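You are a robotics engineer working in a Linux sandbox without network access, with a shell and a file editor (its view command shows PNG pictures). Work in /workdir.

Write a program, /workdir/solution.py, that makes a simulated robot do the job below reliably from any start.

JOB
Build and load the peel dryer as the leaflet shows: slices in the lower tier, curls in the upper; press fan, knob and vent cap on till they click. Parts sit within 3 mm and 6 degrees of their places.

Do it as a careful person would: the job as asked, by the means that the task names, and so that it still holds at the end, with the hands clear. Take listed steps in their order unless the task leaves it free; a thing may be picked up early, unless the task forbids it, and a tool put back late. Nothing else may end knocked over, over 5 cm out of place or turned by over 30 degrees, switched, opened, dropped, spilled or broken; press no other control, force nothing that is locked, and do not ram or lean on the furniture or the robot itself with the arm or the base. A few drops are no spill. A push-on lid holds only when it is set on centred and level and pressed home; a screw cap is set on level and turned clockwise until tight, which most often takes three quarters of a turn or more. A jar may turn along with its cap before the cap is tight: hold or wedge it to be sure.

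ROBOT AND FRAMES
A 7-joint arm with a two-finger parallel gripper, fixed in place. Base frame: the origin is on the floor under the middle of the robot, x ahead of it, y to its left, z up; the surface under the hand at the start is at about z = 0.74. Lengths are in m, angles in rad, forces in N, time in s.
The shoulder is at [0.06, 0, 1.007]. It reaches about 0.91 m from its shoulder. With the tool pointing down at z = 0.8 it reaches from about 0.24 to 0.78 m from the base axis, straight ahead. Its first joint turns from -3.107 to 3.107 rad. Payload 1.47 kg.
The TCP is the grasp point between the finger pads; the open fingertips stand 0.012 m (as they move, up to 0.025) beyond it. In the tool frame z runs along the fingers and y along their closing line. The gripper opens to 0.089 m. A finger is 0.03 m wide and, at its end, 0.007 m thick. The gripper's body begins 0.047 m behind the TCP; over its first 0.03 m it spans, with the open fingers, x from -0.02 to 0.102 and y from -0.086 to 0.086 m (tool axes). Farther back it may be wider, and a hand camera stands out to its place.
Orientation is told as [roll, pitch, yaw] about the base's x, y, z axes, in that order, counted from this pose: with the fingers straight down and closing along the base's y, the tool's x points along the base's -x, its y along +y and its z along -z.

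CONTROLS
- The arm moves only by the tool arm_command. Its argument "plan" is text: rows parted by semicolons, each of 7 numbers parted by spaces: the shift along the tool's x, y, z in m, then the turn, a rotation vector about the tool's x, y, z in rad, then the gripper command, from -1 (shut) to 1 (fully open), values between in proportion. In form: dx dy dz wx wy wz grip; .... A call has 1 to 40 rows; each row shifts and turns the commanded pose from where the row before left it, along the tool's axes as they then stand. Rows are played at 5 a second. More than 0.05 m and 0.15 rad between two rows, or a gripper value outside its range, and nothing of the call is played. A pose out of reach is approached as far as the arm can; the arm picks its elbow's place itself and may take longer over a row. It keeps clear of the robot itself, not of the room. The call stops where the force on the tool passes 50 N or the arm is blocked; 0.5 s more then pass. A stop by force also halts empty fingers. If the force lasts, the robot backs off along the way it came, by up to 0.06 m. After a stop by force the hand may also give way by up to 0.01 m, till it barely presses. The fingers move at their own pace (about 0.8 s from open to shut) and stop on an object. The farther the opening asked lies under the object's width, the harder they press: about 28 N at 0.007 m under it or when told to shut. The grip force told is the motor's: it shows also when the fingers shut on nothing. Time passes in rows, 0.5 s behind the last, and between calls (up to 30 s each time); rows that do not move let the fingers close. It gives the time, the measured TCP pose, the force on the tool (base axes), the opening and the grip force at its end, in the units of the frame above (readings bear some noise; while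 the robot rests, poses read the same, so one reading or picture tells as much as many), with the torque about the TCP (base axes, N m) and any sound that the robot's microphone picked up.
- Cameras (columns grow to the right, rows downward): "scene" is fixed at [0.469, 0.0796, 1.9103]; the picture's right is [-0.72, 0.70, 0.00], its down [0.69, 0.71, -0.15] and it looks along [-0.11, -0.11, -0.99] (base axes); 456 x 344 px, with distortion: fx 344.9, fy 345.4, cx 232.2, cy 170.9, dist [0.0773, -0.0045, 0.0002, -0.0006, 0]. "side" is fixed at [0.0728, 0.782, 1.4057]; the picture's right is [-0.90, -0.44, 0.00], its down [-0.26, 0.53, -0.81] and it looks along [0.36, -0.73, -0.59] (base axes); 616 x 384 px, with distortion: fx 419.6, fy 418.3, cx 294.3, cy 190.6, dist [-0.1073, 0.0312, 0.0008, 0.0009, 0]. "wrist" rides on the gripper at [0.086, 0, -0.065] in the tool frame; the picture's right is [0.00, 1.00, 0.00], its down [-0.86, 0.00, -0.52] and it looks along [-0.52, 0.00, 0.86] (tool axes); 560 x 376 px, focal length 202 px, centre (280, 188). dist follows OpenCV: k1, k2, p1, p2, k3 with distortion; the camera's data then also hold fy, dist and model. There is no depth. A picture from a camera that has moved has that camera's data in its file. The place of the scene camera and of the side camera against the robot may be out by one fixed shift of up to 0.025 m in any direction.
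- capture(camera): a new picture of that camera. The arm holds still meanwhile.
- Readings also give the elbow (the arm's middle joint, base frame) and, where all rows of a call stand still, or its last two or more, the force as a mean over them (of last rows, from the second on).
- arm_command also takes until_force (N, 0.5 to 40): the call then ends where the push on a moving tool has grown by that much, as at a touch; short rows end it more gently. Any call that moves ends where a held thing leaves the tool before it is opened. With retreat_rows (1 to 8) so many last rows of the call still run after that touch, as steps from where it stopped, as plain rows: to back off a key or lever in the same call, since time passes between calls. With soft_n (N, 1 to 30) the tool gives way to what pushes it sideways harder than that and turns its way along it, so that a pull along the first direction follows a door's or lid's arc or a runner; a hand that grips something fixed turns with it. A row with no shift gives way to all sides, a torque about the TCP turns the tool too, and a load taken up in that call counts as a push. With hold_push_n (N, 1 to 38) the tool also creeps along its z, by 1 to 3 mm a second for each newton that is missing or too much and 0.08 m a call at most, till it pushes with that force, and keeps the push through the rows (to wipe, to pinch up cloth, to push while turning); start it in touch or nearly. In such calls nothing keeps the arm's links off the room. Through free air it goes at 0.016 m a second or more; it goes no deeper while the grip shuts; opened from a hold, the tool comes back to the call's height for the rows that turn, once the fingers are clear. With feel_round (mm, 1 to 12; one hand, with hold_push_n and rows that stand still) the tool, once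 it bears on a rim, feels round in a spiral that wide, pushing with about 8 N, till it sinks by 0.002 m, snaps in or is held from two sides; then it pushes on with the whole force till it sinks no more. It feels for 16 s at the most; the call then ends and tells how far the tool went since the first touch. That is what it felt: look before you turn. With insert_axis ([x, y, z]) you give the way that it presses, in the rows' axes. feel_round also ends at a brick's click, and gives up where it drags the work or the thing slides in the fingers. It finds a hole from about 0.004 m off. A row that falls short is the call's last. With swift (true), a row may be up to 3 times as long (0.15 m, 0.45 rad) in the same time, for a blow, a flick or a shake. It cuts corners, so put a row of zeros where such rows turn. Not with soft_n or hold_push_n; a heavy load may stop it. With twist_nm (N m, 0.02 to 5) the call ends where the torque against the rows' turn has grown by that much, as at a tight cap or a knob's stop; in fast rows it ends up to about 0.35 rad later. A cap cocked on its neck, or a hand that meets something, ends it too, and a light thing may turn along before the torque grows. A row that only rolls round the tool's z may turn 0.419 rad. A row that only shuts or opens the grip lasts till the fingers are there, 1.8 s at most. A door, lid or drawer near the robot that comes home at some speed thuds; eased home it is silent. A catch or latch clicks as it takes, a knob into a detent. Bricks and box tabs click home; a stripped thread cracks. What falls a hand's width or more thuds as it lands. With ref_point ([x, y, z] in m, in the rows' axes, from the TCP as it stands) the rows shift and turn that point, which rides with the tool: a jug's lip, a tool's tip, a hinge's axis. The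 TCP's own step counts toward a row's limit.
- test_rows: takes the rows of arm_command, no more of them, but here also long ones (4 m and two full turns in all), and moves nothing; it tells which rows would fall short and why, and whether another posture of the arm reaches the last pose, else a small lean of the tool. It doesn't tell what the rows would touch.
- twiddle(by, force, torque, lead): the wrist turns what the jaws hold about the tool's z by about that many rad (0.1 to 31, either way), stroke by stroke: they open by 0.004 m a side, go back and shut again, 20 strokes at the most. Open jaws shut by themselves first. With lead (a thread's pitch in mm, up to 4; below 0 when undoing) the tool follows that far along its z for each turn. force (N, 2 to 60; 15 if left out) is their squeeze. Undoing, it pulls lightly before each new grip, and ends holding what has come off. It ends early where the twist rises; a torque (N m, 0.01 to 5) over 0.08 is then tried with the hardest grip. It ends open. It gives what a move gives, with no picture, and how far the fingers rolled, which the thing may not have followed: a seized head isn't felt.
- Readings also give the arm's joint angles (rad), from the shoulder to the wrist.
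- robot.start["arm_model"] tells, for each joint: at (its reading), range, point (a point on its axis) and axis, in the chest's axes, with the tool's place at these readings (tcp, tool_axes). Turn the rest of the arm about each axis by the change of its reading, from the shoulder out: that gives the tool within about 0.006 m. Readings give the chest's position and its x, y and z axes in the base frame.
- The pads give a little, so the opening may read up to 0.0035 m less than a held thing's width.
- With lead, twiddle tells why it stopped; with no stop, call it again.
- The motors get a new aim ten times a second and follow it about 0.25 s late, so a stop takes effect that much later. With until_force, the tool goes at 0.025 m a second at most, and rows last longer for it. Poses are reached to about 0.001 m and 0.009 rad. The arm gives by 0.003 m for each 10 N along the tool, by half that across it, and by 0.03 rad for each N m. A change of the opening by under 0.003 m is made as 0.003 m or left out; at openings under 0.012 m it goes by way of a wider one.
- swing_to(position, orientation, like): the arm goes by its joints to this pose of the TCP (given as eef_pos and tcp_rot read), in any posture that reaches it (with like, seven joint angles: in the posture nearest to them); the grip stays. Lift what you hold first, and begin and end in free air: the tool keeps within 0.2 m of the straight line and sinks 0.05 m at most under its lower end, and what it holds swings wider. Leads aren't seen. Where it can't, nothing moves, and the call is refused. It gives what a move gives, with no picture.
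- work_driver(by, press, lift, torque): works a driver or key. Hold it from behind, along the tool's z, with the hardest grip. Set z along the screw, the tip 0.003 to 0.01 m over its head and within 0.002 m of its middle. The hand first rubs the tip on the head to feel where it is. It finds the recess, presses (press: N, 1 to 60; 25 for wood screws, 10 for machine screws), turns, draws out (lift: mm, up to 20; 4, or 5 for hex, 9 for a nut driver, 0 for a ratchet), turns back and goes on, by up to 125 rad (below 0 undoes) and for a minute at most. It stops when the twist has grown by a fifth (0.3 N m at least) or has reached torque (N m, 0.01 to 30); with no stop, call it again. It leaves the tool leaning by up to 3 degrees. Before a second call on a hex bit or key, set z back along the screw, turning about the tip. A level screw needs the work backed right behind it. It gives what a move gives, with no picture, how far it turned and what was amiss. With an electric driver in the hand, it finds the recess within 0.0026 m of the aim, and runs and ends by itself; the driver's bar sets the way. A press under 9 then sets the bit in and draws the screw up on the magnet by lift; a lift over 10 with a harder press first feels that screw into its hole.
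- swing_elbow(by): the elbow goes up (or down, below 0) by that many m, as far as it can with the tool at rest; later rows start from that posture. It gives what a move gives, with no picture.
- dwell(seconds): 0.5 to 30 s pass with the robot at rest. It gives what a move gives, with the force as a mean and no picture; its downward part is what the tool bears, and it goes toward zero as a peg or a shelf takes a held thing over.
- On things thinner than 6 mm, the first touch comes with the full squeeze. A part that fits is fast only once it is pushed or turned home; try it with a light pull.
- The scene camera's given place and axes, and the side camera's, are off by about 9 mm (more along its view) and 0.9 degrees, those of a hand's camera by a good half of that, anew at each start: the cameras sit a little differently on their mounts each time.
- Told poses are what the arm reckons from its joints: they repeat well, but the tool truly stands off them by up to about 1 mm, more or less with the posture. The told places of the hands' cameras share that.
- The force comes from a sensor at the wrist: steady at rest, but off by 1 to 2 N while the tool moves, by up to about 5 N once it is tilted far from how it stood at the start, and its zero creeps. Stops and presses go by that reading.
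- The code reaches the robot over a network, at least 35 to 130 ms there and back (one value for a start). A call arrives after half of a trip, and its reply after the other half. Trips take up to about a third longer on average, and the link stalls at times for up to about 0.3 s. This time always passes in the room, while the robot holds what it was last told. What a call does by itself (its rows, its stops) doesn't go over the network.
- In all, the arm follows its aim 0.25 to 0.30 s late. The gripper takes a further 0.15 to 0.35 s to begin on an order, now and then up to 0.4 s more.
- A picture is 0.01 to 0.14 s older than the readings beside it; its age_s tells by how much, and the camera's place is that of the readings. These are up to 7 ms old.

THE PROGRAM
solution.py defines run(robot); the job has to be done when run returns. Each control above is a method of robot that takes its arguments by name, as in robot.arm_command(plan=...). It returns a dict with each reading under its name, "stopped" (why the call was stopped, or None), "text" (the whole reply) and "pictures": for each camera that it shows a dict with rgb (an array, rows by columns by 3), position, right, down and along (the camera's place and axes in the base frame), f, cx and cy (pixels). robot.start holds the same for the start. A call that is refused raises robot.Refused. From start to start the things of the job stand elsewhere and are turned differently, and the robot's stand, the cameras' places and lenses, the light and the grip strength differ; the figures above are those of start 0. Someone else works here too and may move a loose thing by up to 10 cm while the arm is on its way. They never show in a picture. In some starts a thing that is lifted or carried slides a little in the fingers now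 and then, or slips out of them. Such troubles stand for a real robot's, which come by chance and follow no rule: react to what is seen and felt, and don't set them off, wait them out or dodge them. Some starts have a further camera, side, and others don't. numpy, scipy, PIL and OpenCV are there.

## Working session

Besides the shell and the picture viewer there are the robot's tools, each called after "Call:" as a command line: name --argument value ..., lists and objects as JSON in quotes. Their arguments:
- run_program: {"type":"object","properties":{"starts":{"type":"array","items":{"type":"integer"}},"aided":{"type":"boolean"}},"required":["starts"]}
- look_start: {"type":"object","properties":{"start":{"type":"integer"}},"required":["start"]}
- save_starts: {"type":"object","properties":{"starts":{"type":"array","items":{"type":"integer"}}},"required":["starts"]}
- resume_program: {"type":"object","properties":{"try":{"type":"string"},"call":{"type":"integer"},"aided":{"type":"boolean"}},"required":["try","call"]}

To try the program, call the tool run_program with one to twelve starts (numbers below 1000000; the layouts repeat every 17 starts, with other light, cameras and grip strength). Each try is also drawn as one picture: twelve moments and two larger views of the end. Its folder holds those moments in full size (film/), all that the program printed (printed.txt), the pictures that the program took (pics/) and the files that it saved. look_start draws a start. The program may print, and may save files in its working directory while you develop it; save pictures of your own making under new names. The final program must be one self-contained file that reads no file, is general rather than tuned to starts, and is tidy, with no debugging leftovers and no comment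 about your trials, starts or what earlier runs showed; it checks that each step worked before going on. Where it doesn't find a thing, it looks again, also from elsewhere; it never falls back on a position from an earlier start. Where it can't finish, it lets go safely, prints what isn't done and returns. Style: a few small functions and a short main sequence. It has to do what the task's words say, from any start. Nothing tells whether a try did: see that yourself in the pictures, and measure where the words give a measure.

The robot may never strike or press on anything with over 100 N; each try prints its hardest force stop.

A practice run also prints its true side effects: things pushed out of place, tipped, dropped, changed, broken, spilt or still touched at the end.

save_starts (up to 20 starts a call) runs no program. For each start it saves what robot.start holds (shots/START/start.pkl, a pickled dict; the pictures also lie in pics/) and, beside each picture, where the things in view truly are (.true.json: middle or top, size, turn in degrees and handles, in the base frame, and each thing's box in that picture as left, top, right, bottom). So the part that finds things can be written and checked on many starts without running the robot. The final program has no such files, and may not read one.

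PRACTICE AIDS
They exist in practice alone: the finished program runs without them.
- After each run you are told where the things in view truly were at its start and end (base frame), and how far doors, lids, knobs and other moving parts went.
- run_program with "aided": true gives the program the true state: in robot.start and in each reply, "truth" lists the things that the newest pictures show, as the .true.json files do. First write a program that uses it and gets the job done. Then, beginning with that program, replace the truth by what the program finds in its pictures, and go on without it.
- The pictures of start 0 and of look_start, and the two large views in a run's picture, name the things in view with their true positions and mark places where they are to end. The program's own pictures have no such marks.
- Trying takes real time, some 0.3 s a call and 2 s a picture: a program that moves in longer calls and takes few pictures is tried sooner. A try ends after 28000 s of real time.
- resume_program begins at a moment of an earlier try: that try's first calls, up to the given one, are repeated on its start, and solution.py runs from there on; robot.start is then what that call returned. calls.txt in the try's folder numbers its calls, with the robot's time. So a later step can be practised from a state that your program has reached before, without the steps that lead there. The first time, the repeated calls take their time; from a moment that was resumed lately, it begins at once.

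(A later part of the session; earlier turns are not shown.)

```bash
cd /workdir && ls && wc -l src/*.py && diff -r src old/src_v12 | head -80
```

```text
arm0.py
bench_at.py
build.sh
cal.pkl
cal0.pkl
cal3.pkl
data.py
debug.py
dev.py
drops.py
e1.py
e2.py
e3.py
e4.py
e5.py
e6.py
e7.py
ed.py
edge.py
ev.py
ev2.py
exp_head.py
fdrop.py
head_x.py
hunts.py
insp.py
kin.py
last.sh
leaf.py
leaf054.txt
lib.py
log.txt
m046.txt
m054.txt
m1.py
m3.py
m5.py
meas.py
mkcal.py
montage.py
mv.py
o.png
o2.png
old
pics
prof.py
r5.py
replay.py
resume.py
runs
shots
show.py
slides.py
solution.py
src
stack.py
start0
step.sh
survey.pkl
t.py
t1.py
t10.py
t11.py
t12.py
t13.py
t2.py
t20.py
t21.py
t22.pkl
t22.py
t23.py
t24.py
t25.py
t26.py
t27.py
t28.py
t29.py
t3.py
t30.py
t4.py
t5.py
t6.py
t7.py
t8.py
t9.py
unaided.py
undefined.py
v
v1.py
v2.py
v3.py
v4.py
wr.py
x.py
x0.py
x_sq.py
x_t.py
z.py
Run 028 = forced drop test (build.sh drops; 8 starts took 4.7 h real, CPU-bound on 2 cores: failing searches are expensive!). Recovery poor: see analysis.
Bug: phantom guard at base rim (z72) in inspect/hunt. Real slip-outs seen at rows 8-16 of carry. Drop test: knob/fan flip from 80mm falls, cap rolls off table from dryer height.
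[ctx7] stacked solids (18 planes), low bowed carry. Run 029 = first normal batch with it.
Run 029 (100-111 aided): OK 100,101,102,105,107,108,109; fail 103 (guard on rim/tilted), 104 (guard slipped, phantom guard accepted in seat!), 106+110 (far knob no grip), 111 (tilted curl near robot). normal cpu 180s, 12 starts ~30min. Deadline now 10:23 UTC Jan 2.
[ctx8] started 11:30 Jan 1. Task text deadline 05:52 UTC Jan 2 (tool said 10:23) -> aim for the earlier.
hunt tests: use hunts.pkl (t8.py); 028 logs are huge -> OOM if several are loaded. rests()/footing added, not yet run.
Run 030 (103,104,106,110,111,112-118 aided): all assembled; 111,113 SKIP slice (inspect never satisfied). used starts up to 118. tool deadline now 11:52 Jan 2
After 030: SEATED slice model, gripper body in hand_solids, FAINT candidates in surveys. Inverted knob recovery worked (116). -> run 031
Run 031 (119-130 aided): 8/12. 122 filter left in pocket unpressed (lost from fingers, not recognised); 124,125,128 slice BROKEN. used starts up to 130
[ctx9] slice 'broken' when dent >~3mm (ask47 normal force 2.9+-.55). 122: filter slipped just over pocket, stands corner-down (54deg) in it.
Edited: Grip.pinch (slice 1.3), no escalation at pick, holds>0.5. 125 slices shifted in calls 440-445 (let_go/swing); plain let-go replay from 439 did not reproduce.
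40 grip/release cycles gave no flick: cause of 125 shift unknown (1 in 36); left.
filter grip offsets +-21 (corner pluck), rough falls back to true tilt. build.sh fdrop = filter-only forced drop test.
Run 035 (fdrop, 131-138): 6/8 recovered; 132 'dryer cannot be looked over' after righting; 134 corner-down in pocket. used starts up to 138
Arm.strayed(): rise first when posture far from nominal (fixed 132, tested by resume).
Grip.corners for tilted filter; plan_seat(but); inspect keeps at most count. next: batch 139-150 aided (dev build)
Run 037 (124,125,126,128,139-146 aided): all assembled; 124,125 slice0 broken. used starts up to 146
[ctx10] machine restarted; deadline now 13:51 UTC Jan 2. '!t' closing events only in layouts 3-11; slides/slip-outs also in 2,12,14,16
  179 src/a_geo.py
  192 src/b_kinds.py
  203 src/c_vision.py
   32 src/d_world.py
  146 src/e_arm.py
  233 src/f_bench.py
  510 src/g_job.py
 1495 total
diff -r src/e_arm.py old/src_v12/e_arm.py
36,37c36,37
<     def joints_for(self, T, bend=0.68):
<         """Joint angles that reach T with the elbow up and bent this much at least, well within their ranges; None if there are none."""
---
>     def joints_for(self, T):
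>         """Joint angles that reach T with the elbow up and the wrist bent, well within their ranges; None if there are none."""
44c44
<                 low[[1, 3, 5]] = -0.6, bend, 0.25 if joints[1] < 0.6 else 0.1
---
>                 low[[1, 3, 5]] = -0.6, 0.68, 0.25 if joints[1] < 0.6 else 0.1
diff -r src/g_job.py old/src_v12/g_job.py
148,149c148
<         within = bench.arm.reaches(*way[2:]) and all(bench.arm.joints_for(low, bend=0.45) is not None for low in way[:2])
<         return crowding(points, way, solids) if within and not grounded(T, points) else np.inf
---
>         return crowding(points, way, solids) if not grounded(T, points) and bench.arm.reaches(*way) else np.inf
190,191c189,190
<     tips = [top @ pose(-5 * (lean > 0.9), pitch=lean, yaw=yaw) @ pose(-7 if quarter % 2 else -15, yaw=quarter * pi / 2)
<             for lean, yaw, quarter in product((0.1, 0.3, 0.5, 0.7, 0.8, 0.88, 0.95, 1.1), np.arange(24) * pi / 12, range(4))]
---
>     tips = [top @ pose(pitch=lean, yaw=yaw) @ pose(-7 if quarter % 2 else -15, yaw=quarter * pi / 2)
>             for lean, yaw, quarter in product(np.arange(0.1, 1.2, 0.15), np.arange(24) * pi / 12, range(4))]
```

```bash
cd /workdir && cat src/g_job.py
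```

```text
# ---------------------------------------------------------------- planning

HOVER = 14
RETRIES = 10


def grip_pose(grip, spin, lean, offset, rise):
    """The hand's pose on a part, with the fingers' low corner at the wanted height."""
    corner = np.copysign(min(15 * np.cos(lean), 1.5 / np.tan(abs(lean) + 1e-6)), lean)
    return (pose(yaw=spin) @ pose(corner + offset, 0, grip.tips + rise, pitch=lean)
            @ pose(-np.copysign(15, lean), 0, fingertip(grip.width)))


def spread(grip, taking):
    """The opening with which the fingers come to a part or leave it."""
    return grip.width + ((10 if grip.soft else 16) if taking else (4.5 if grip.soft else 9))


def top_view(kind, hand):
    return hand @ pose(50, 0, 200 if kind.radius > 50 else 150)


def seat_view(kind, hand):
    return pose(z=80 if kind.radius > 50 else 60) @ hand @ pose(30)


def crowding(points, poses, solids):
    """A cost that grows as the hand comes near to things."""
    room = min(clearance(apply(T, points), solids) for T in poses)
    return np.inf if room < 0.2 else 6 / min(room, 12) - 0.5


def awkwardness(hand):
    """A cost for leaning the hand and for turning its camera toward the robot."""
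    lean = np.arccos(min(hand[2, 2], 1))
    return lean * (5 + 2 * lean) + 0.3 * (1 + np.cos(numbers(hand)[5] - bearing(hand))) if lean < 1.25 else np.inf


def plan_seat(bench, step, seats, grip, held, but=None):
    """The cost, and the seat turned as it suits the hand, for a part that sits in the hand at held."""
    points, solids = hand_points(spread(grip, False)), bench.obstacles(but)

    def hand(seat):
        return bench.base @ seat @ pose(z=step.fall) @ inv(held)

    def extra(seat, limit):
        T = hand(seat)
        cost = crowding(points, [T, pose(z=15) @ T, T @ pose(z=25)], solids)
        return cost if cost < limit and bench.arm.reaches(T, seat_view(step.kind, T)) else np.inf

    return cheapest([(awkwardness(hand(seat @ turn)), seat @ turn) for seat in seats for turn in step.kind.turns], extra)


def grounded(hand, points):
    """Whether the gripper, behind its fingers, comes down to the bench."""
    return apply(hand, points[points[:, 2] > 10])[:, 2].min() < TABLE + 13


def rests(kind, held, points):
    """Poses of the hand that stand its part on the table under the origin, each with a cost for the part's tilt."""
    tilt, side = np.arccos(min(held[2, 2], 1)), np.arctan2(held[1, 2], held[0, 2])
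    for lean in np.linspace(0, tilt, int(tilt / 0.06) + 2):
        hand = pose(pitch=-lean) @ pose(yaw=-side)
        hand = pose(*-(hand @ held)[:2, 3], TABLE - apply(hand @ held, kind.bounds)[:, 2].min()) @ hand
        if lean < 1.25 and not grounded(hand, points):
            yield 30 * (tilt - lean) + np.clip(TABLE - apply(hand, points)[:, 2].min(), 0, 12) / 3, hand


def plan_grip(bench, step, seats, part, steady, rough=False):
    """The hand's pose on the part that serves best to take it and to seat it, or else to right it.

    If rough, the part is taken to lie level where that leaves a way to grip it.
    """
    grip, at, onward = GRIPS[part.kind], levelled(part.pose) if rough else part.pose, {}
    floor = box(-2000, 2000, -2000, 2000, 0, TABLE - 8 if at[2, 2] > 0.99 else apply(at, part.kind.bounds)[:, 2].min() - 1)
    points, solids = hand_points(spread(grip, True)), np.array(bench.obstacles(but=part) + [floor])

    def then(held):
        righting = 25 + min(cost + awkwardness(hand) for cost, hand in rests(step.kind, held, points))
        return min(righting, plan_seat(bench, step, seats, grip, held, part)[0]) if part.kind is step.kind else righting

    def extra(choice, limit):
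        T = at @ grip_pose(grip, *choice)
        way = [T, T @ pose(z=20), T @ pose(z=45), pose(z=50) @ T, pose(z=90) @ T] + [top_view(part.kind, T)] * (not steady)
        shape = (choice[0] * bool(part.kind.period), *choice[1:])
        if onward.get(shape, 0) > limit or grounded(T, points) or not bench.arm.reaches(*way[::2], way[-1]):
            return np.inf
        cost = crowding(points, way, solids)
        if cost < limit and shape not in onward:
            onward[shape] = then(inv(grip_pose(grip, *shape)) @ part.kind.upright)
        return cost + onward.get(shape, np.inf)

    def cost(choice):
        T = at @ grip_pose(grip, *choice)
        repeats = sum((T[:3, 1] @ other[:3, 1]) ** 2 for other in bench.tried if distance(T, other) < 30)
        hiding = bool(part.kind.period) * sin(2 * choice[0]) ** 2
        return awkwardness(T) + 0.5 * choice[3] + steady * angle(T, bench.arm.hand) + (6 if grip.soft else 2) * repeats + hiding

    leans = radians([0, 10, 20, 30, 37, 44, 50, 56, 62, -10, -20, -27, -35, -44, -54])
    offsets = grip.offsets + grip.corners if at[2, 2] < 0.95 else grip.offsets
    choice = cheapest([(cost(choice), choice) for choice in product(grip.spins, leans, offsets, (0, 2))], extra)[1]
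    if choice is None and rough and part.pose[2, 2] < 0.95:
        return plan_grip(bench, step, seats, part, steady)
    if choice is None:
        raise Trouble(f"there is no way to grip the {part.kind.name}")
    return at @ grip_pose(grip, *choice)


def by_merit(bench, kind, spots):
    """Spots for a part, the best first: roomy, near, easy to reach and not tried before."""
    solids = np.array(bench.obstacles())

    def drawback(spot):
        room = clearance(apply(spot, [[0, 0, 12]]), solids, kind.radius + 70)
        used = sum(apart(spot, T) < 40 for T in bench.tried)
        return apart(spot, bench.arm.hand) / 200 + abs(norm(spot[:2, 3]) - 580) / 80 - room / 15 + 2 * used

    return sorted(spots, key=drawback)


def plan_rest(bench):
    """The hand's pose that holds its part over a free spot, as upright as the hand allows."""
    kind, points, solids, spots = bench.held.kind, bench.bulk(), np.array(bench.obstacles()), []
    for spot in by_merit(bench, kind, bench.spots):
        spots += [spot] * all(apart(spot, other) > 60 for other in spots)
    options = [(cost + 0.5 * rank, pose(*spot[:2, 3], yaw=yaw) @ hand) for cost, hand in rests(kind, bench.held.pose, points)
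               for rank, spot in enumerate(spots[:5]) for yaw in np.arange(12) * pi / 6]

    def extra(T, _):
        return crowding(points, [T, T @ pose(z=25)], solids) if bench.arm.reaches(T, pose(z=40) @ T) else np.inf

    hand = cheapest([(cost + awkwardness(T), T) for cost, T in options], extra)[1]
    if hand is None:
        raise Trouble(f"there is no place to set the {kind.name} down")
    return pose(z=TABLE + 21 - apply(hand, points)[:, 2].min()) @ hand


# ---------------------------------------------------------------- sliding

def reach_down(bench, tips, opening, shift=pose()):
    """Brings the fingers over the one of these fingertip poses that leaves most room, shifted too. Returns the hand's pose there."""
    points, solids, hands = hand_points(opening), np.array(bench.obstacles()), [T @ pose(z=fingertip(opening)) for T in tips]

    def extra(T, _):
        way = [T, shift @ T, pose(z=70) @ T, pose(z=60) @ shift @ T]
        within = bench.arm.reaches(*way[2:]) and all(bench.arm.joints_for(low, bend=0.45) is not None for low in way[:2])
        return crowding(points, way, solids) if within and not grounded(T, points) else np.inf

    hand = cheapest([(awkwardness(T), T) for T in hands], extra)[1]
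    if hand is None:
        raise Trouble("the fingers cannot reach the part")
    bench.arm.grip(opening)
    bench.travel(pose(z=70) @ hand)
    return hand


def slide(bench, tips, opening, shift):
    """Sets the fingers lightly on a part, in one of these fingertip poses, and draws it along by the shift."""
    arm, hand = bench.arm, reach_down(bench, tips, opening, shift)
    arm.move(hand, 4, until_force=3)
    if distance(arm.hand, hand) < 8 and not arm.move(pose(z=-8) @ hand, 0.3, until_force=2):
        arm.move(shift @ arm.aim, max(0.4, apart(shift, pose()) / 39), hold_push_n=2, insert_axis=arm.downward())
        arm.aim = arm.hand
    arm.move(pose(z=60) @ arm.aim, 5)
    arm.grip(60)


def coax(bench, thing, seat, attempt):
    """Slides a piece of food to its seat; a slice that is far off is tipped a little, to pass the grid."""
    height, place = thing.kind.bounds[:, 2].max(), bench.base @ seat
    top, shift = pose(*apply(thing.pose, [0, 0, height / 2]) + [0, 0, height / 2 + 4]), pose(*(place - thing.pose)[:2, 3])
    if thing.kind is SLICE and apart(thing.pose, place) > 4 and attempt % 3:
        side = top @ pose(yaw=numbers(bench.base)[5] + np.arctan2(seat[1, 3], seat[0, 3]) + 1.1 * (-1) ** attempt) @ pose(16)
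        slide(bench, [side @ pose(pitch=0.12) @ pose(-15, yaw=yaw) for yaw in (0, pi)], 0, shift)
    else:
        slide(bench, [top @ turn for turn in thing.kind.turns], 14, shift)


def draw_out(bench, step):
    """Slides a part that cannot be gripped where it lies some way toward the other parts' places, and looks for it there."""
    parts = [thing for thing in bench.listed(step.forms) if thing.pose[2, 3] < TABLE + 20]
    if not parts:
        return
    bench.loose.remove(parts[0])
    points, solids = apply(parts[0].pose, parts[0].kind.bounds), np.array(bench.obstacles())
    at = pose(*points[:, :2].mean(axis=0), TABLE)
    top = at @ pose(z=points[:, 2].max() + 4 - TABLE, yaw=bearing(at))
    tips = [top @ pose(-5 * (lean > 0.9), pitch=lean, yaw=yaw) @ pose(-7 if quarter % 2 else -15, yaw=quarter * pi / 2)
            for lean, yaw, quarter in product((0.1, 0.3, 0.5, 0.7, 0.8, 0.88, 0.95, 1.1), np.arange(24) * pi / 12, range(4))]
    headings = {0.4 * round(np.arctan2(*(spot - at)[1::-1, 3]) / 0.4) for spot in bench.spots if apart(spot, at) > 50}
    for end in by_merit(bench, step.kind, [at @ pose(60 * cos(heading), 60 * sin(heading)) for heading in headings]):
        with suppress(Trouble):
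            if all(clearance(apply(T, points), solids) > -2 for T in between(pose(), end @ inv(at), 10)):
                slide(bench, tips, 0, end @ inv(at))
                bench.hunt(step.forms, pose(z=30) @ end)
                return


# ---------------------------------------------------------------- taking

def choose(bench, step, seats):
    """The part of the step's kind to take next, and the hand's pose on it; None if there is none."""
    for part in sorted(bench.listed(step.forms), key=lambda thing: (thing.score < 0.6, apart(thing.pose, bench.base))):
        with suppress(Trouble):
            return part, plan_grip(bench, step, seats, part, 0, rough=True)
    return None, None


def find(bench, step, seats):
    """Goes to look down on a part of the step's kind. Returns the part and the picture."""
    searches = [lambda: bench.survey(step.forms), lambda: bench.hunt(step.forms, bench.base @ step.seats[0] @ pose(z=50)),
                lambda: bench.recheck(step.forms, bench.listed(step.forms)), lambda: draw_out(bench, step)]
    for _ in range(10):
        part, hand = choose(bench, step, seats)
        if part is None and not searches:
            break
        if part is None:
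            searches.pop(0)()
            continue
        bench.travel(top_view(part.kind, hand))
        view = bench.look()
        bench.refresh([view], 150)
        for thing in [thing for thing in bench.loose if thing.kind is part.kind and apart(thing.pose, part.pose) < 15]:
            if thing.score > SURE:
                return thing, view
            bench.loose.remove(thing)
    raise Trouble(f"no {step.kind.name} was found that can be gripped")


def measure(bench, step, seats, part, top):
    """Looks at the part from where the fingers will come at it. Returns the hand's pose on it."""
    views, hand = [top.behind(bench.dryer())], plan_grip(bench, step, seats, part, 1, rough=True)
    for _ in range(3):
        bench.travel(hand @ pose(z=45))
        views.append(bench.look().behind(bench.dryer()))
        part.pose = settle(part.kind, part.pose, views, (0, -4, 4), TRUST, (0.35, 0.7)).pose
        if support(part.kind, part.pose, views[-1:]) < 0.35:
            bench.recheck(step.forms, [part])
            raise Trouble(f"the {part.kind.name} is not where it seemed")
        hand = plan_grip(bench, step, seats, part, 3)
        if angle(hand, bench.arm.hand) < 0.3:
            break
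    return hand


def close(arm, grip, misses):
    """Shuts the fingers on the part, a little farther for each earlier miss. Returns whether they have it firmly."""
    arm.grip(grip.width - grip.pinch - 0.5 * min(misses, 3))
    return arm.holds(FIRM) and abs(arm.opening - grip.width) < (1.5 if arm.stopped else 4)


def take(bench, step, seats):
    """Finds a part, grips it and lifts it; if the hold proves weak, the part is put straight back."""
    part, top = find(bench, step, seats)
    arm, grip, part.score = bench.arm, GRIPS[part.kind], 0.5
    arm.grip(spread(grip, True))
    hand = measure(bench, step, seats, part, top)
    bench.travel(hand @ pose(z=35))
    misses = sum(distance(hand, other) < 30 for other in bench.tried)
    bench.tried.append(hand)
    if not arm.move(hand, 2.5, until_force=5):
        arm.move(arm.hand @ pose(z=1.5))
        if distance(arm.hand, hand) > 6:
            raise Trouble(f"the fingers met something on the way to the {part.kind.name}")
    if not close(arm, grip, misses):
        raise Trouble(f"the fingers missed the {part.kind.name}")
    bench.loose.remove(part)
    bench.held, bench.grip = Thing(step.kind, inv(arm.hand) @ part.pose @ part.kind.upright), grip
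    if not (arm.play(between(arm.aim, pose(z=10) @ arm.aim, 5)) and arm.holds(FIRM)):
        if arm.holds():
            arm.move(hand, 0.6, until_force=2.5)
            arm.grip(spread(grip, False))
        raise Trouble(f"the {part.kind.name} did not lift")


def let_go(bench):
    arm = bench.arm
    arm.grip(max(spread(bench.grip, False), arm.opening + 4) if bench.held else arm.opening + 4)
    bench.held = None
    arm.move(arm.aim @ pose(z=25), 5)
    arm.move(pose(z=40) @ arm.aim)


def set_down(bench):
    """Stands what the hand holds on a free spot and takes the hand clear. Returns where the part was let go."""
    arm, held = bench.arm, bench.held
    with suppress(Trouble):
        if held and arm.holds():
            bench.carry(plan_rest(bench))
    with suppress(Trouble):
        if held and arm.holds():
            arm.move(pose(z=TABLE - 3 - apply(arm.aim, bench.bulk())[:, 2].min()) @ arm.aim, 0.6, until_force=2.5)
    spot = arm.hand @ held.pose if held else None
    let_go(bench)
    return spot


def recover(bench, step, trouble):
    """Frees the hand after a mishap, and sees how the part now lies."""
    print(f"Trying again: {trouble}.")
    with suppress(Trouble):
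        spot = set_down(bench)
        if spot is not None:
            bench.hunt(step.forms, pose(z=10) @ spot)


# ---------------------------------------------------------------- seating

def standoff(kind, error):
    """How far above their places the points of a part are, given its pose in its seat's frame."""
    return apply(error, kind.bounds)[:, 2] - kind.bounds[:, 2]


def lower(bench, step, seat, attempt):
    """Leads the held part down into its seat, a little differently at each attempt. Returns whether it went in."""
    arm, kind, place = bench.arm, step.kind, bench.base @ seat
    nudge = pose(*0.6 * np.sqrt(attempt) * np.array([np.cos(2.4 * attempt), np.sin(2.4 * attempt)]))
    corner = nearest_turn(pose(), inv(seat) if kind is FILTER else inv(bench.held.pose) @ pose(yaw=pi / 4 + pi * attempt), kind.period)
    way = [pose(z=step.entry) @ corner @ stage @ inv(corner) for stage in step.way]
    goal = step.fall if step.soft else step.fall - 4
    if kind in (TIER, LID):
        # The joint's play is used to bring the stack back over the housing.
        way[-1] = pose(*np.clip((inv(place) @ bench.footing @ seat)[:2, 3], -0.8, 0.8)) @ way[-1]
    end = pose(*way[-1][:2, 3], goal) if way else pose(z=goal)

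    def hand(shift):
        return place @ nudge @ shift @ inv(bench.held.pose)

    def height():
        if kind.radius > 50:
            bench.watch_held(bench.look())
        return standoff(kind, inv(place) @ arm.hand @ bench.held.pose).max()

    if kind is FILTER:
        # The first touch on the pocket tells how far the filter hangs out of the fingers.
        arm.move(hand(pose(z=6) @ way.pop(0)), 1, until_force=4)
        arm.move(hand(pose(z=-1) @ way[0]), 0.5, until_force=2.5)
        bench.held.pose = inv(arm.hand) @ pose(z=min((hand(way[0]) - arm.hand)[2, 3] + 0.8, 0)) @ arm.hand @ bench.held.pose
    if way:
        all(arm.move(hand(stage), 1, until_force=12) for stage in way)
        if height() > step.entry - 1:
            return False
    else:
        arm.move(hand(pose(z=step.entry + 3)), 2, until_force=3)
    arm.move(hand(end), 0.6, until_force=3)
    if step.clicks and height() > step.entry - 3:
        arm.feel_round()
    if height() > (step.fall + 2.5 if step.soft else step.entry - 2):
        return False
    if step.top and "snap" not in arm.sounds:
        arm.move(pose(z=goal - height()) @ arm.aim, 0.8, until_force=16)
        arm.move(arm.hand)
    return True


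def seat_part(bench, step, seats):
    """Carries the held part to a seat, sets it in and lets go."""
    arm = bench.arm

    def hand(height):
        return bench.base @ seat @ pose(z=height) @ inv(bench.held.pose)

    for attempt in range(6):
        seat, was = plan_seat(bench, step, seats, bench.grip, bench.held.pose)[1], bench.base
        if seat is None or bench.grip is not GRIPS[step.kind]:
            raise Trouble(f"the {step.kind.name} has to be set down and gripped anew")
        bench.carry(seat_view(step.kind, hand(step.fall)))
        above = bench.look()
        bench.watch_held(above)
        bench.track([above])
        if apart(was, bench.base) > 10:
            continue
        arm.move(hand(step.entry + HOVER), 5, until_force=4)
        near = bench.look()
        bench.watch_held(near)
        bench.track([above, near])
        if lower(bench, step, seat, attempt):
            return let_go(bench)
        height = standoff(step.kind, inv(bench.base @ seat) @ arm.hand @ bench.held.pose).min()
        arm.move(pose(z=step.entry + HOVER - height) @ arm.aim, 4)
    raise Trouble(f"the {step.kind.name} does not go in")


def press_home(bench, step):
    """Presses on the part's top with shut fingers, harder by stages. Returns whether it went home."""
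    arm = bench.arm
    if "snap" in arm.sounds:
        return True
    bench.built = [thing for thing in bench.built if thing.kind is not step.kind]
    hand = reach_down(bench, [bench.base @ step.seats[0] @ pose(*step.top) @ turn for turn in step.kind.turns], 0)
    arm.move(hand @ pose(z=step.entry + 2), 5, until_force=5)
    rest, touched = arm.force, not arm.move(hand @ pose(z=-4), 0.8, until_force=4)
    touch = target = arm.hand
    while touched and "snap" not in arm.sounds and (arm.force - rest)[2] < 39 and (hand - target)[2, 3] < 28:
        if not step.clicks and (arm.hand - hand)[2, 3] < 0:
            break
        target = pose(*0.1 * (arm.force - rest)[:2], -1.5) @ target
        touched = arm.move(target, 0.8)
    down = touched and abs(arm.hand - hand)[2, 3] < 2
    arm.move(touch @ pose(z=2), 2)
    arm.move(hand @ pose(z=70), 6)
    arm.grip(60)
    return "snap" in arm.sounds if step.clicks else down


# ---------------------------------------------------------------- checking

def look_over(bench, step):
    """Pictures of the step's seats from two spots; the dryer's place is measured anew in them."""
    middle = bench.base @ np.mean(step.seats, axis=0)
    outline, solids = apply(middle, step.kind.outline[:, :3]), bench.dryer()

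    def spots(turn):
        above = pose(*middle[:3, 3], yaw=bearing(bench.base) + pi + turn)
        return [above @ pose(50, 0, 150, pitch=0.2), above @ pose(-35, 0, 120, pitch=0.2)]

    def cost(turn):
        return abs(turn) + 4 * hidden(outline, (spots(turn)[1] @ bench.camera.mount)[:3, 3], solids).mean()

    for turn in sorted(np.arange(-4, 4) * pi / 4, key=cost):
        views = bench.look_from(spots(turn)) if bench.arm.reaches(*spots(turn)) else []
        if len(views) == 2:
            with suppress(Trouble):
                if step.kind not in (TIER, LID):
                    bench.track(views)
            return [view.behind(bench.dryer()) for view in views]
    raise Trouble("the dryer cannot be looked over")


def inspect(bench, step, tolerance, proud):
    """Counts the parts that stand at most proud above the step's seats as built, others there as loose.

    Returns the food that lies raised, or farther than the tolerance from its seat.
    """
    bench.built = [thing for thing in bench.built if not any(thing.pose is seat for seat in step.seats)]
    kind, views, awry = step.kind, look_over(bench, step), []
    starts = [bench.base @ seat for seat in step.seats] + views[0].search(kind, bench.base @ np.mean(step.seats, axis=0), 75)
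    for thing in distinct(settle(kind, T, views, np.arange(0, step.entry + 3, 4), TRUST) for T in starts)[:kind.count]:
        bench.loose = [other for other in bench.loose if other.kind is not kind or distance(other.pose, thing.pose) > 20]
        seat = min(step.seats, key=lambda seat: apart(bench.base @ seat, thing.pose))
        error = inv(bench.base @ seat) @ thing.pose
        lift = np.abs(standoff(kind, error)).max()
        if step.soft and apart(error, pose()) < 25 and not any(other.pose is seat for other in bench.built):
            level = fit(SEATED[kind], bench.base @ seat @ pose(*error[:2, 3]), views, [3, 3, 0.2, 0.002, 0.002, 0])
            if likeness(kind, level, views, TRUST) > thing.score - 0.12:
                thing.pose, lift = level, 0
            awry += [(thing, seat)] * bool(lift >= 4 or apart(thing.pose, bench.base @ seat) > tolerance)
        elif step.soft or apart(error, pose()) > 8 or lift > proud:
            bench.loose.append(thing)
            continue
        bench.built.append(Thing(kind, seat))
    return awry


def carry_out(bench, step):
    """Does one step of the leaflet, trying again until it is seen, felt or heard to be done."""
    def free():
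        return [seat for seat in step.seats if not any(thing.pose is seat for thing in bench.built)]

    bench.arm.sounds, bench.tried, awry, coaxed = "", [], [], 0
    for attempt in range(len(step.seats) + RETRIES):
        try:
            for thing, seat in awry:
                bench.built = [other for other in bench.built if other.pose is not seat]
                coaxed += 1
                coax(bench, thing, seat, coaxed)
            if free() and not awry:
                take(bench, step, free())
                seat_part(bench, step, free())
            if step.top and press_home(bench, step):
                return bench.built.append(Thing(step.kind, step.seats[0]))
        except Trouble as trouble:
            recover(bench, step, trouble)
        awry = inspect(bench, step, 1.8 + 0.15 * coaxed, step.entry if step.top and not (step.clicks and attempt % 2) else 4)
        if not (free() or awry or step.top):
            return None
    raise Trouble(f"the {step.kind.name} could not be fitted")


def square_up(bench):
    """Centres the stack, whose joints have play, over the housing: the fingers pinch the cap where it belongs."""
    arm, step = bench.arm, STEPS[-1]
    for _ in range(3):
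        look_over(bench, step)
        x, y = (bench.base - bench.footing)[:2, 3]
        if np.hypot(x, y) < 1.3:
            return
        place = (bench.footing @ step.seats[0])[:3, 3]
        hand = reach_down(bench, [pose(*place, yaw=np.arctan2(y, x) + turn) @ pose(z=13) for turn in (-pi / 2, pi / 2)], 52)
        if arm.move(hand, 3, until_force=3):
            arm.grip(34)
            arm.grip(52)
        arm.move(pose(z=70) @ arm.aim, 5)


def run(robot):
    bench, left = Bench(robot), list(STEPS)
    try:
        bench.begin()
        while left:
            carry_out(bench, left[0])
            left.pop(0)
        square_up(bench)
        print("The dryer is built and loaded.")
    except Trouble as trouble:
        with suppress(Trouble):
            set_down(bench)
        print(f"Stopped: {trouble}. Not done: {', '.join(step.kind.name for step in left) or 'centring the stack'}.")
```

```bash
cd /workdir && cat src/e_arm.py src/f_bench.py
```

```text
# ---------------------------------------------------------------- moving

FIRM = 1.3


class Arm:
    """The robot's controls in terms of hand poses, with a model of its joints."""
    TOOL = np.array([-1.0, 1.0, -1.0])

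    def __init__(self, robot):
        self.robot, self.asked, self.sounds = robot, 89.0, ""
        self.model = {name: np.array(value, float) for name, value in robot.start["arm_model"].items()}
        self.read(robot.start)
        self.aim = self.hand

    def read(self, reply):
        self.hand = pose(*np.multiply(reply["eef_pos"], 1000), *reply["tcp_rot"])
        self.opening, self.squeeze = reply["opening"] * 1000, reply["grasp_force"]
        self.joints, self.force, self.stopped = np.array(reply["joint angles"]), np.array(reply["force"]), reply.get("stopped") or ""
        self.sounds += str(reply.get("heard") or "")

    def forward(self, joints):
        """The hand's pose at these joint angles, and its Jacobian."""
        R, shift, axes, points = np.eye(3), np.array(self.robot.start["chest position"]), [], []
        for axis, point, turn in zip(self.model["axis"], self.model["point"], joints - self.model["at"]):
            axes.append(R @ axis)
            points.append(R @ point + shift)
            R = R @ cv2.Rodrigues(axis * turn)[0]
            shift = points[-1] - R @ point
        T, tcp = np.eye(4), R @ self.model["tcp"] + shift
        T[:3, :3], T[:3, 3] = R @ self.model["tool_axes"].T * self.TOOL, tcp * 1000
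        return T, np.c_[np.cross(axes, tcp - points), axes].T

    def joints_for(self, T, bend=0.68):
        """Joint angles that reach T with the elbow up and bent this much at least, well within their ranges; None if there are none."""
        joints = np.array([bearing(T), 0.3, 0, 2.0, 0, 0.9, (bearing(T) - np.arctan2(-T[0, 1], T[1, 1])) % (2 * pi) - pi])
        for _ in range(15):
            at, J = self.forward(joints)
            miss = np.r_[(T - at)[:3, 3] / 1000, cv2.Rodrigues(T[:3, :3] @ at[:3, :3].T)[0][:, 0]]
            if np.abs(miss).max() < 1e-4:
                low, high = self.model["range"].T + [[0.2], [-0.2]]
                low[[1, 3, 5]] = -0.6, bend, 0.25 if joints[1] < 0.6 else 0.1
                return joints if ((joints > low) & (joints < high)).all() else None
            J[:, 2] = 0
            step = np.linalg.solve(J.T @ J + 1e-4 * np.eye(7), J.T @ miss)
            joints = joints + step * min(1, 0.5 / np.abs(step).max())
        return None

    def reaches(self, *poses):
        return all(self.joints_for(T) is not None for T in poses)

    def within_reach(self, poses):
        """A list with the first of the poses that can be reached, if there is one."""
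        return list(islice(filter(self.reaches, poses), 1))

    def strayed(self):
        """Whether the arm has worked itself into a posture far from the one that joints_for() gives."""
        usual = self.joints_for(self.hand)
        return usual is None or np.abs(usual - self.joints).max() > 1

    def holds(self, least=0.5):
        return self.squeeze > least and self.opening > 3

    def rest(self):
        """Lets the arm and the fingers come to a stand, and reads them."""
        for _ in range(4):
            before = self.opening
            self.read(self.robot.dwell(seconds=0.5))
            if abs(self.opening - before) < 1:
                break

    def keeps(self):
        """Whether the fingers have the part firmly, after closing by their smallest step if they barely press."""
        self.rest()
        if not self.holds(FIRM):
            self.grip(self.asked - 3.1)
            self.rest()
        return self.holds(FIRM)

    def slid(self):
        """Whether the last call ended because the held part stirred in the fingers, though they still have it."""
        stirred = "left the tool" in self.stopped
        if stirred and not self.keeps():
            raise Trouble("the part slipped out of the fingers")
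        return stirred

    def arc(self, start, end, pace):
        """The poses that the hand passes on its way by the joints, about pace mm apart."""
        a, b = self.joints if start is self.hand else self.joints_for(start), self.joints_for(end)
        count = int(max(distance(start, end), 220 * np.abs(b - a).max()) / pace) + 3
        return [self.forward(joints)[0] for joints in np.linspace(a, b, count)]

    def swing(self, T):
        try:
            self.read(self.robot.swing_to(position=(T[:3, 3] / 1000).tolist(), orientation=numbers(T)[3:].tolist(),
                                          like=self.joints_for(T).tolist()))
            self.aim = self.hand if self.stopped else T
        except self.robot.Refused:
            self.follow(self.arc(self.hand, T, 20)[1:])
        if self.slid():
            self.move(T)
        if self.stopped:
            raise Trouble(f"the arm was stopped: {self.stopped}")

    def play(self, path, **options):
        """Makes one call that goes through the poses, one a row. Returns whether it ran to its end."""
        rows = [(*twist(A, B) * np.r_[self.TOOL / 1000, self.TOOL], self.asked / 44.5 - 1) for A, B in zip([self.aim] + path, path)]
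        try:
            self.read(self.robot.arm_command(plan="; ".join(" ".join(f"{x:.6f}" for x in row) for row in rows), **options))
        except self.robot.Refused as refusal:
            raise Trouble(f"a move was refused: {refusal}") from refusal
        self.aim = self.hand if self.stopped else path[-1]
        return not self.stopped

    def follow(self, path, **options):
        """Goes through any number of poses. Returns whether it got to the last unhindered."""
        while path:
            part = path[:40]
            if not self.play(part, **options):
                if not self.slid():
                    return False
                part = part[:1 + np.argmin([distance(T, self.hand) + 100 * angle(T, self.hand) for T in part])]
            path = path[len(part):]
        return True

    def move(self, T, pace=12, **options):
        """Goes straight to T, pace mm a row. Returns whether it got there unhindered."""
        rest, arrived = self.force, self.follow(between(self.aim, T, pace), **options)
        if norm(self.force - rest) < 2.5 and norm(rest) < 6:
            self.aim = pose(*0.25 * (self.hand - self.aim)[:3, 3]) @ self.aim
        return arrived

    def grip(self, opening):
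        self.asked = float(np.clip(opening, 0, 89))
        self.play([self.aim] * 3)

    def downward(self):
        """The way down, in the tool's axes."""
        return (self.hand[2, :3] * -self.TOOL).tolist()

    def feel_round(self):
        """Pushes down lightly and circles until the held part sinks."""
        self.play([self.aim] * 3, hold_push_n=9, feel_round=4, insert_axis=self.downward())
        self.aim = self.hand


# ---------------------------------------------------------------- the bench

class Bench:
    """What is known of the bench: the dryer so far, the loose things, and what the hand holds.

    base is the dryer's pose as its topmost frame tells it, footing that of the housing itself.
    """
    def __init__(self, robot):
        self.arm, self.camera = Arm(robot), Camera()
        self.base, self.built, self.loose, self.leaflet, self.holder, self.spots = None, [], [], [], [], []
        self.footing, self.held, self.grip, self.tried, self.rounds = None, None, None, [], 0

    def dryer(self, but=None):
        return moved([solid for thing in self.built if thing is not but for solid in thing.solids()], self.base) if self.built else []

    def obstacles(self, but=None):
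        loose = [solid for thing in self.loose if thing is not but for solid in thing.solids()]
        return self.dryer() + self.leaflet + self.holder + loose

    def listed(self, kinds):
        return [thing for thing in self.loose if thing.kind in kinds]

    def look(self):
        self.arm.rest()
        picture = self.arm.robot.capture(camera="wrist")["pictures"]["wrist"]
        near = hand_solids(self.arm.opening) + (self.held.solids() if self.held else [])
        return View(self.camera, picture, self.arm.hand, moved(near, self.arm.hand) + self.leaflet)

    def bulk(self):
        """Points on the hand and on what it holds."""
        held = [apply(self.held.pose, self.held.kind.bounds * [k, k, 1]) for k in (1, 0.65, 0.3)] if self.held else []
        return np.vstack([hand_points(self.arm.opening), *held])

    def travel(self, target):
        """Swings to the target by the lowest route that keeps clear of everything known."""
        arm, points, solids = self.arm, self.bulk(), self.obstacles() + [box(-2000, 2000, -2000, 2000, 0, TABLE + 8)]

        def raised(T, height):
            return arm.within_reach(pose(-back * np.cos(bearing(T)), -back * np.sin(bearing(T)), max(height - T[2, 3], 0)) @ T
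                                    for back in (0, 40, -40, 80, -80, 120, -120, 180, 240))

        def room(route):
            return min(clearance(apply(T, points), solids) for A, B in zip([arm.hand] + route, route) for T in arm.arc(A, B, 20)[1:])

        if not arm.reaches(target):
            raise Trouble("out of reach")
        if arm.strayed() and not self.held:
            arm.move(pose(z=max(TABLE + 330 - arm.hand[2, 3], 0)) @ arm.aim)
        wanted, best = min(20, 0.7 * min(clearance(apply(T, points), solids) for T in (arm.hand, target))), None
        for height in (0, TABLE + 150, TABLE + 220, TABLE + 290, TABLE + 360):
            route = [via for T in (arm.hand, target) if T[2, 3] < height for via in raised(T, height)] + [target]
            best = max(best or (-np.inf,), (room(route), route), key=lambda option: option[0])
            if best[0] >= wanted:
                break
        if best[0] < min(wanted, 3):
            raise Trouble("no clear way")
        for T in best[1]:
            arm.swing(T)

    def carry(self, target):
        """Takes the held part to the target steadily, by the way on which it hangs lowest, so that it cannot fall far."""
        arm, points, solids = self.arm, self.bulk(), self.obstacles()
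        arc = arm.arc(arm.hand, target, 15) if arm.reaches(target) else []
        aside = np.cross([0, 0, 1], (target - arm.hand)[:3, 3]) / (apart(target, arm.hand) + 100)

        def lowest(T):
            at = apply(T, points)
            rises = TABLE + np.arange(21, 300, 5) - at[:, 2].min()
            return T[2, 3] + next((rise for rise in rises if clearance(at + [0, 0, rise], solids) > 9), np.inf)

        def way(bow):
            path = [pose(*aside * bow * sin(pi * k / (len(arc) - 1))) @ T for k, T in enumerate(arc)]
            heights = [lowest(T) for T in path[:-1]] + [max(lowest(target), target[2, 3])]
            for T, height in zip(path, minimum_filter1d(maximum_filter1d(heights, 9), 7)):
                T[2, 3] = height
            return np.mean(heights) + 0.02 * abs(bow), path

        ways = [way(bow) for bow in (0, 60, -60, 120, -120, 190, -190) if arc]
        path = cheapest(ways, lambda path, _: 0 if arm.reaches(*path[1:]) else np.inf)[1]
        route = path + [target] if path else [pose(z=40) @ arm.aim]
        arm.follow([T for A, B in zip([arm.aim] + route, route) for T in between(A, B, 20)])
        self.travel(target)

    def look_from(self, poses):
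        views = []
        for T in poses:
            try:
                self.travel(T)
                views.append(self.look())
            except Trouble:
                continue
        return views

    def overviews(self, azimuth):
        """Pictures of the whole bench, from other spots in each round."""
        shift, self.rounds = (0, 9, -9)[self.rounds % 3], self.rounds + 1
        spots = [(-32, 440, 0), (-26, 620, 35), (0, 540, 35), (26, 620, 35), (32, 440, 0)]
        height = TABLE + 320 + abs(3 * shift)
        return self.look_from(pose(yaw=azimuth + radians(turn + shift)) @ pose(reach, 0, height, pitch=radians(lean), yaw=pi)
                              for turn, reach, lean in spots)

    def refresh(self, views, span, kinds=LOOSE, least=SURE):
        """Brings the list of loose things up to date with what these pictures show, searching them for these kinds."""
        views, found = [view.behind(self.dryer()) for view in views], []
        for thing in self.loose:
            showing = [view for view in views if view.shows(thing.kind, thing.pose) > 0.8]
            if showing:
                anew, score = settle(thing.kind, thing.pose, showing, trust=TRUST), likeness(thing.kind, thing.pose, showing, TRUST)
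                thing = anew if anew.score > score + 0.04 else Thing(thing.kind, thing.pose, score)
            found.append(thing)
        for view, kind in product(views, [kind for kind in kinds if sum(thing.kind is kind for thing in self.built) < kind.count]):
            for T in view.search(kind, pose(*apply(view.hand, [-50, 0, 0])[:2], TABLE + 8), span):
                known = any(thing.kind is kind and thing.score > 0.7 and apart(thing.pose, T) < 12 for thing in found)
                if not known and apart(T, self.base) > 70 and view.shows(kind, T) > 0.5 and likeness(kind, T, [view]) > 0.15:
                    thing = settle(kind, T, [view] + [other for other in views if other is not view], (0, -8, 7))
                    found += [thing] * bool(thing.score > least)
        self.loose = distinct(found, FAINT)

    def survey(self, kinds):
        self.refresh(self.overviews(np.arctan2(self.base[1, 3], self.base[0, 3])), 400, kinds, FAINT)

    def hunt(self, kinds, spot):
        """Looks from three sides under a spot for a part that may have come to rest at any height and tilt."""
        x, y, z = spot[:3, 3]
        sides = [[pose(x, y, z, pitch=lean, yaw=bearing(spot) + pi) @ pose(yaw=turn) @ pose(0, 0, 130) for lean in (0, 0.3, 0.6, 0.9)]
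                 for turn in (-2.1, 0, 2.1)]
        views = [view.behind(self.dryer()) for view in self.look_from(T for side in sides for T in self.arm.within_reach(side))]
        known = [thing.pose for thing in self.listed(kinds)]
        known += [self.base @ thing.pose for thing in self.built if thing.kind in kinds]
        level = [pose(x, y, height) for height in np.arange(TABLE, z + 5, 8)]

        def new(kind, T):
            showing = sum(view.shows(kind, T) > 0.6 for view in views)
            return showing > 1 and all(distance(T, other) > 15 for other in known)

        found = []
        for planes in (level, [T for plane in level[::2] for T in leaning(plane, (0.35, 0.7), 8)]):
            for kind in kinds:
                starts = [T for plane, view in product(planes, views) for T in view.search(kind, plane, 110) if new(kind, T)]
                starts.sort(key=lambda T: -likeness(kind, T, views))
                found += [thing for thing in (settle(kind, T, views) for T in starts[:6]) if new(kind, thing.pose)]
            if any(thing.score > 0.8 for thing in found):
                break
        for thing in distinct(found)[:1]:
            if thing.kind.period:
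                thing.pose = nearest_turn(thing.pose, spot @ inv(thing.kind.upright), thing.kind.period)
            self.loose.append(thing)

    def recheck(self, kinds, things):
        """Strikes doubtful things from the list, and hunts for parts of these kinds where they seemed to be."""
        for thing in things:
            self.loose.remove(thing)
            self.hunt(kinds, pose(z=35) @ thing.pose @ thing.kind.upright)

    def begin(self):
        """Finds the base, calibrates the camera on it, and finds the leaflet and the parts."""
        start = np.arctan2(self.arm.hand[1, 3], self.arm.hand[0, 3])
        for turn in (0, 0.7, -0.7, 1.4, -1.4):
            first = self.look_from([pose(yaw=start + turn) @ pose(430, 0, TABLE + 390, pitch=radians(15), yaw=pi)])
            found = [settle(BASE, T, first) for view in first for T in view.search(BASE, pose(*view.hand[:2, 3], TABLE), 520)]
            base = max(found, key=lambda thing: thing.score, default=None)
            if base and base.score > 0.65:
                break
        else:
            raise Trouble("the base was not found")
        x, y, _, _, _, yaw = numbers(base.pose)
        far = self.overviews(np.arctan2(y, x))
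        near = self.look_from(pose(x, y, TABLE + height, yaw=bearing(base.pose) + radians(turn)) @ pose(25)
                              for turn, height in ((45, 260), (135, 190), (225, 260), (315, 190)))
        self.base = calibrate(self.camera, near + first + far[::2], pose(x, y, TABLE, yaw=yaw))
        self.built = [Thing(BASE, np.eye(4))]
        self.find_leaflet(far)
        self.refresh([view.behind(self.leaflet) for view in first + far], 400)
        self.holder = [solid for thing in self.loose if thing.kind is FILTER for solid in moved(HOLDER, thing.pose)]
        spots = [pose(*(a.pose + b.pose)[:2, 3] / 2, TABLE) for a, b in combinations_with_replacement(self.loose, 2)]
        self.spots = [spot for spot in spots if all(apart(spot, thing.pose) > 50 for thing in self.loose if thing.kind is SLICE)]

    def find_leaflet(self, views):
        """Finds the leaflet's stand, which the arm has to keep clear of; it looks again until the stand shows plainly."""
        near = pose(*self.base[:2, 3], TABLE, yaw=bearing(self.base))
        for least in (0.8, 0.65, SURE):
            views = views or self.overviews(np.arctan2(near[1, 3], near[0, 3]))
            starts = [T @ pose(0, shift) for view in views for T in view.search(LEAFLET, near, 450)[:2] for shift in (0, -16, 16)]
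            fits = [fit(LEAFLET, T, views, [20, 20, 2, 0.005, 0.02, 0.1]) for T in starts]
            found, views = distinct([Thing(LEAFLET, T, likeness(LEAFLET, T, views)) for T in fits], least), []
            if found:
                self.leaflet = found[0].solids()
                return
        raise Trouble("the leaflet was not found")

    def track(self, views):
        """Measures anew where the dryer stands, by its topmost frame."""
        top = [thing for thing in self.built if thing.kind in (BASE, TIER, LID)][-1]
        kind, was = top.kind, pose(*self.base[:2, 3], TABLE, yaw=numbers(self.base)[5]) @ top.pose
        views, slack = [view.behind(self.dryer(but=top)) for view in views], [5, 5, 0.7, 0.002, 0.002, 0.05]
        if sum(len(view.trace(kind, was)[0]) for view in views) < 15:
            return

        def best(T, starts):
            fits = [T] + [fit(kind, start, views, slack) for start in starts]
            return max(fits, key=lambda F: likeness(kind, F, views, TRUST) + 0.04 * (F is T))

        T = fit(kind, was, views, slack)
        if likeness(kind, T, views, TRUST) < 0.6:
            T = best(T, [nearest_turn(start, was, kind.period) for view in views for start in view.search(kind, was, 120)])
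        # The rim's inner edge may have been taken for its outer one.
        for x, y in ((6, 0), (0, 6)):
            T = best(T, [T @ pose(x, y), T @ pose(-x, -y)])
        if likeness(kind, T, views, TRUST) < 0.4:
            raise Trouble("the dryer is not clearly seen")
        self.base = T @ inv(top.pose)
        if kind is BASE or apart(self.base, self.footing) > 4:
            self.footing = self.base

    def watch_held(self, view):
        """Measures how the held part sits in the fingers; a slide or turn is believed only where it shows plainly."""
        kind, was, views = self.held.kind, self.held.pose, [view.in_hand(hand_solids(self.arm.opening))]
        if not (self.arm.holds() or self.arm.keeps()):
            raise Trouble(f"the {kind.name} is no longer in the fingers")
        if kind is FILTER:
            return
        turn, tilt = 0.1 * bool(kind.period), 0.01 if kind.radius > 50 else 0.002
        T = fit(kind, was, views, [2, 2, 0.1, tilt, tilt, turn])
        yaws = np.linspace(-0.3, 0.3, 25) if kind.period and support(kind, T, views) < 0.4 else [0]
        slid = max((fit(kind, pose(z=-drop) @ was @ pose(yaw=yaw), views, [1.5, 1.5, 4, 0.06, 0.06, turn])
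                    for drop, yaw in product((0, 3, 6, 9), yaws)), key=lambda T: support(kind, T, views))
        if apart(T, was) > 2 or support(kind, slid, views) > support(kind, T, views) + (0.03 if kind.radius > 50 else 0.15):
            T = slid
        elif kind.radius < 50:
            T = pose(0.7 * (was - T)[0, 3]) @ T
        self.held = Thing(kind, T, support(kind, T, views))
```

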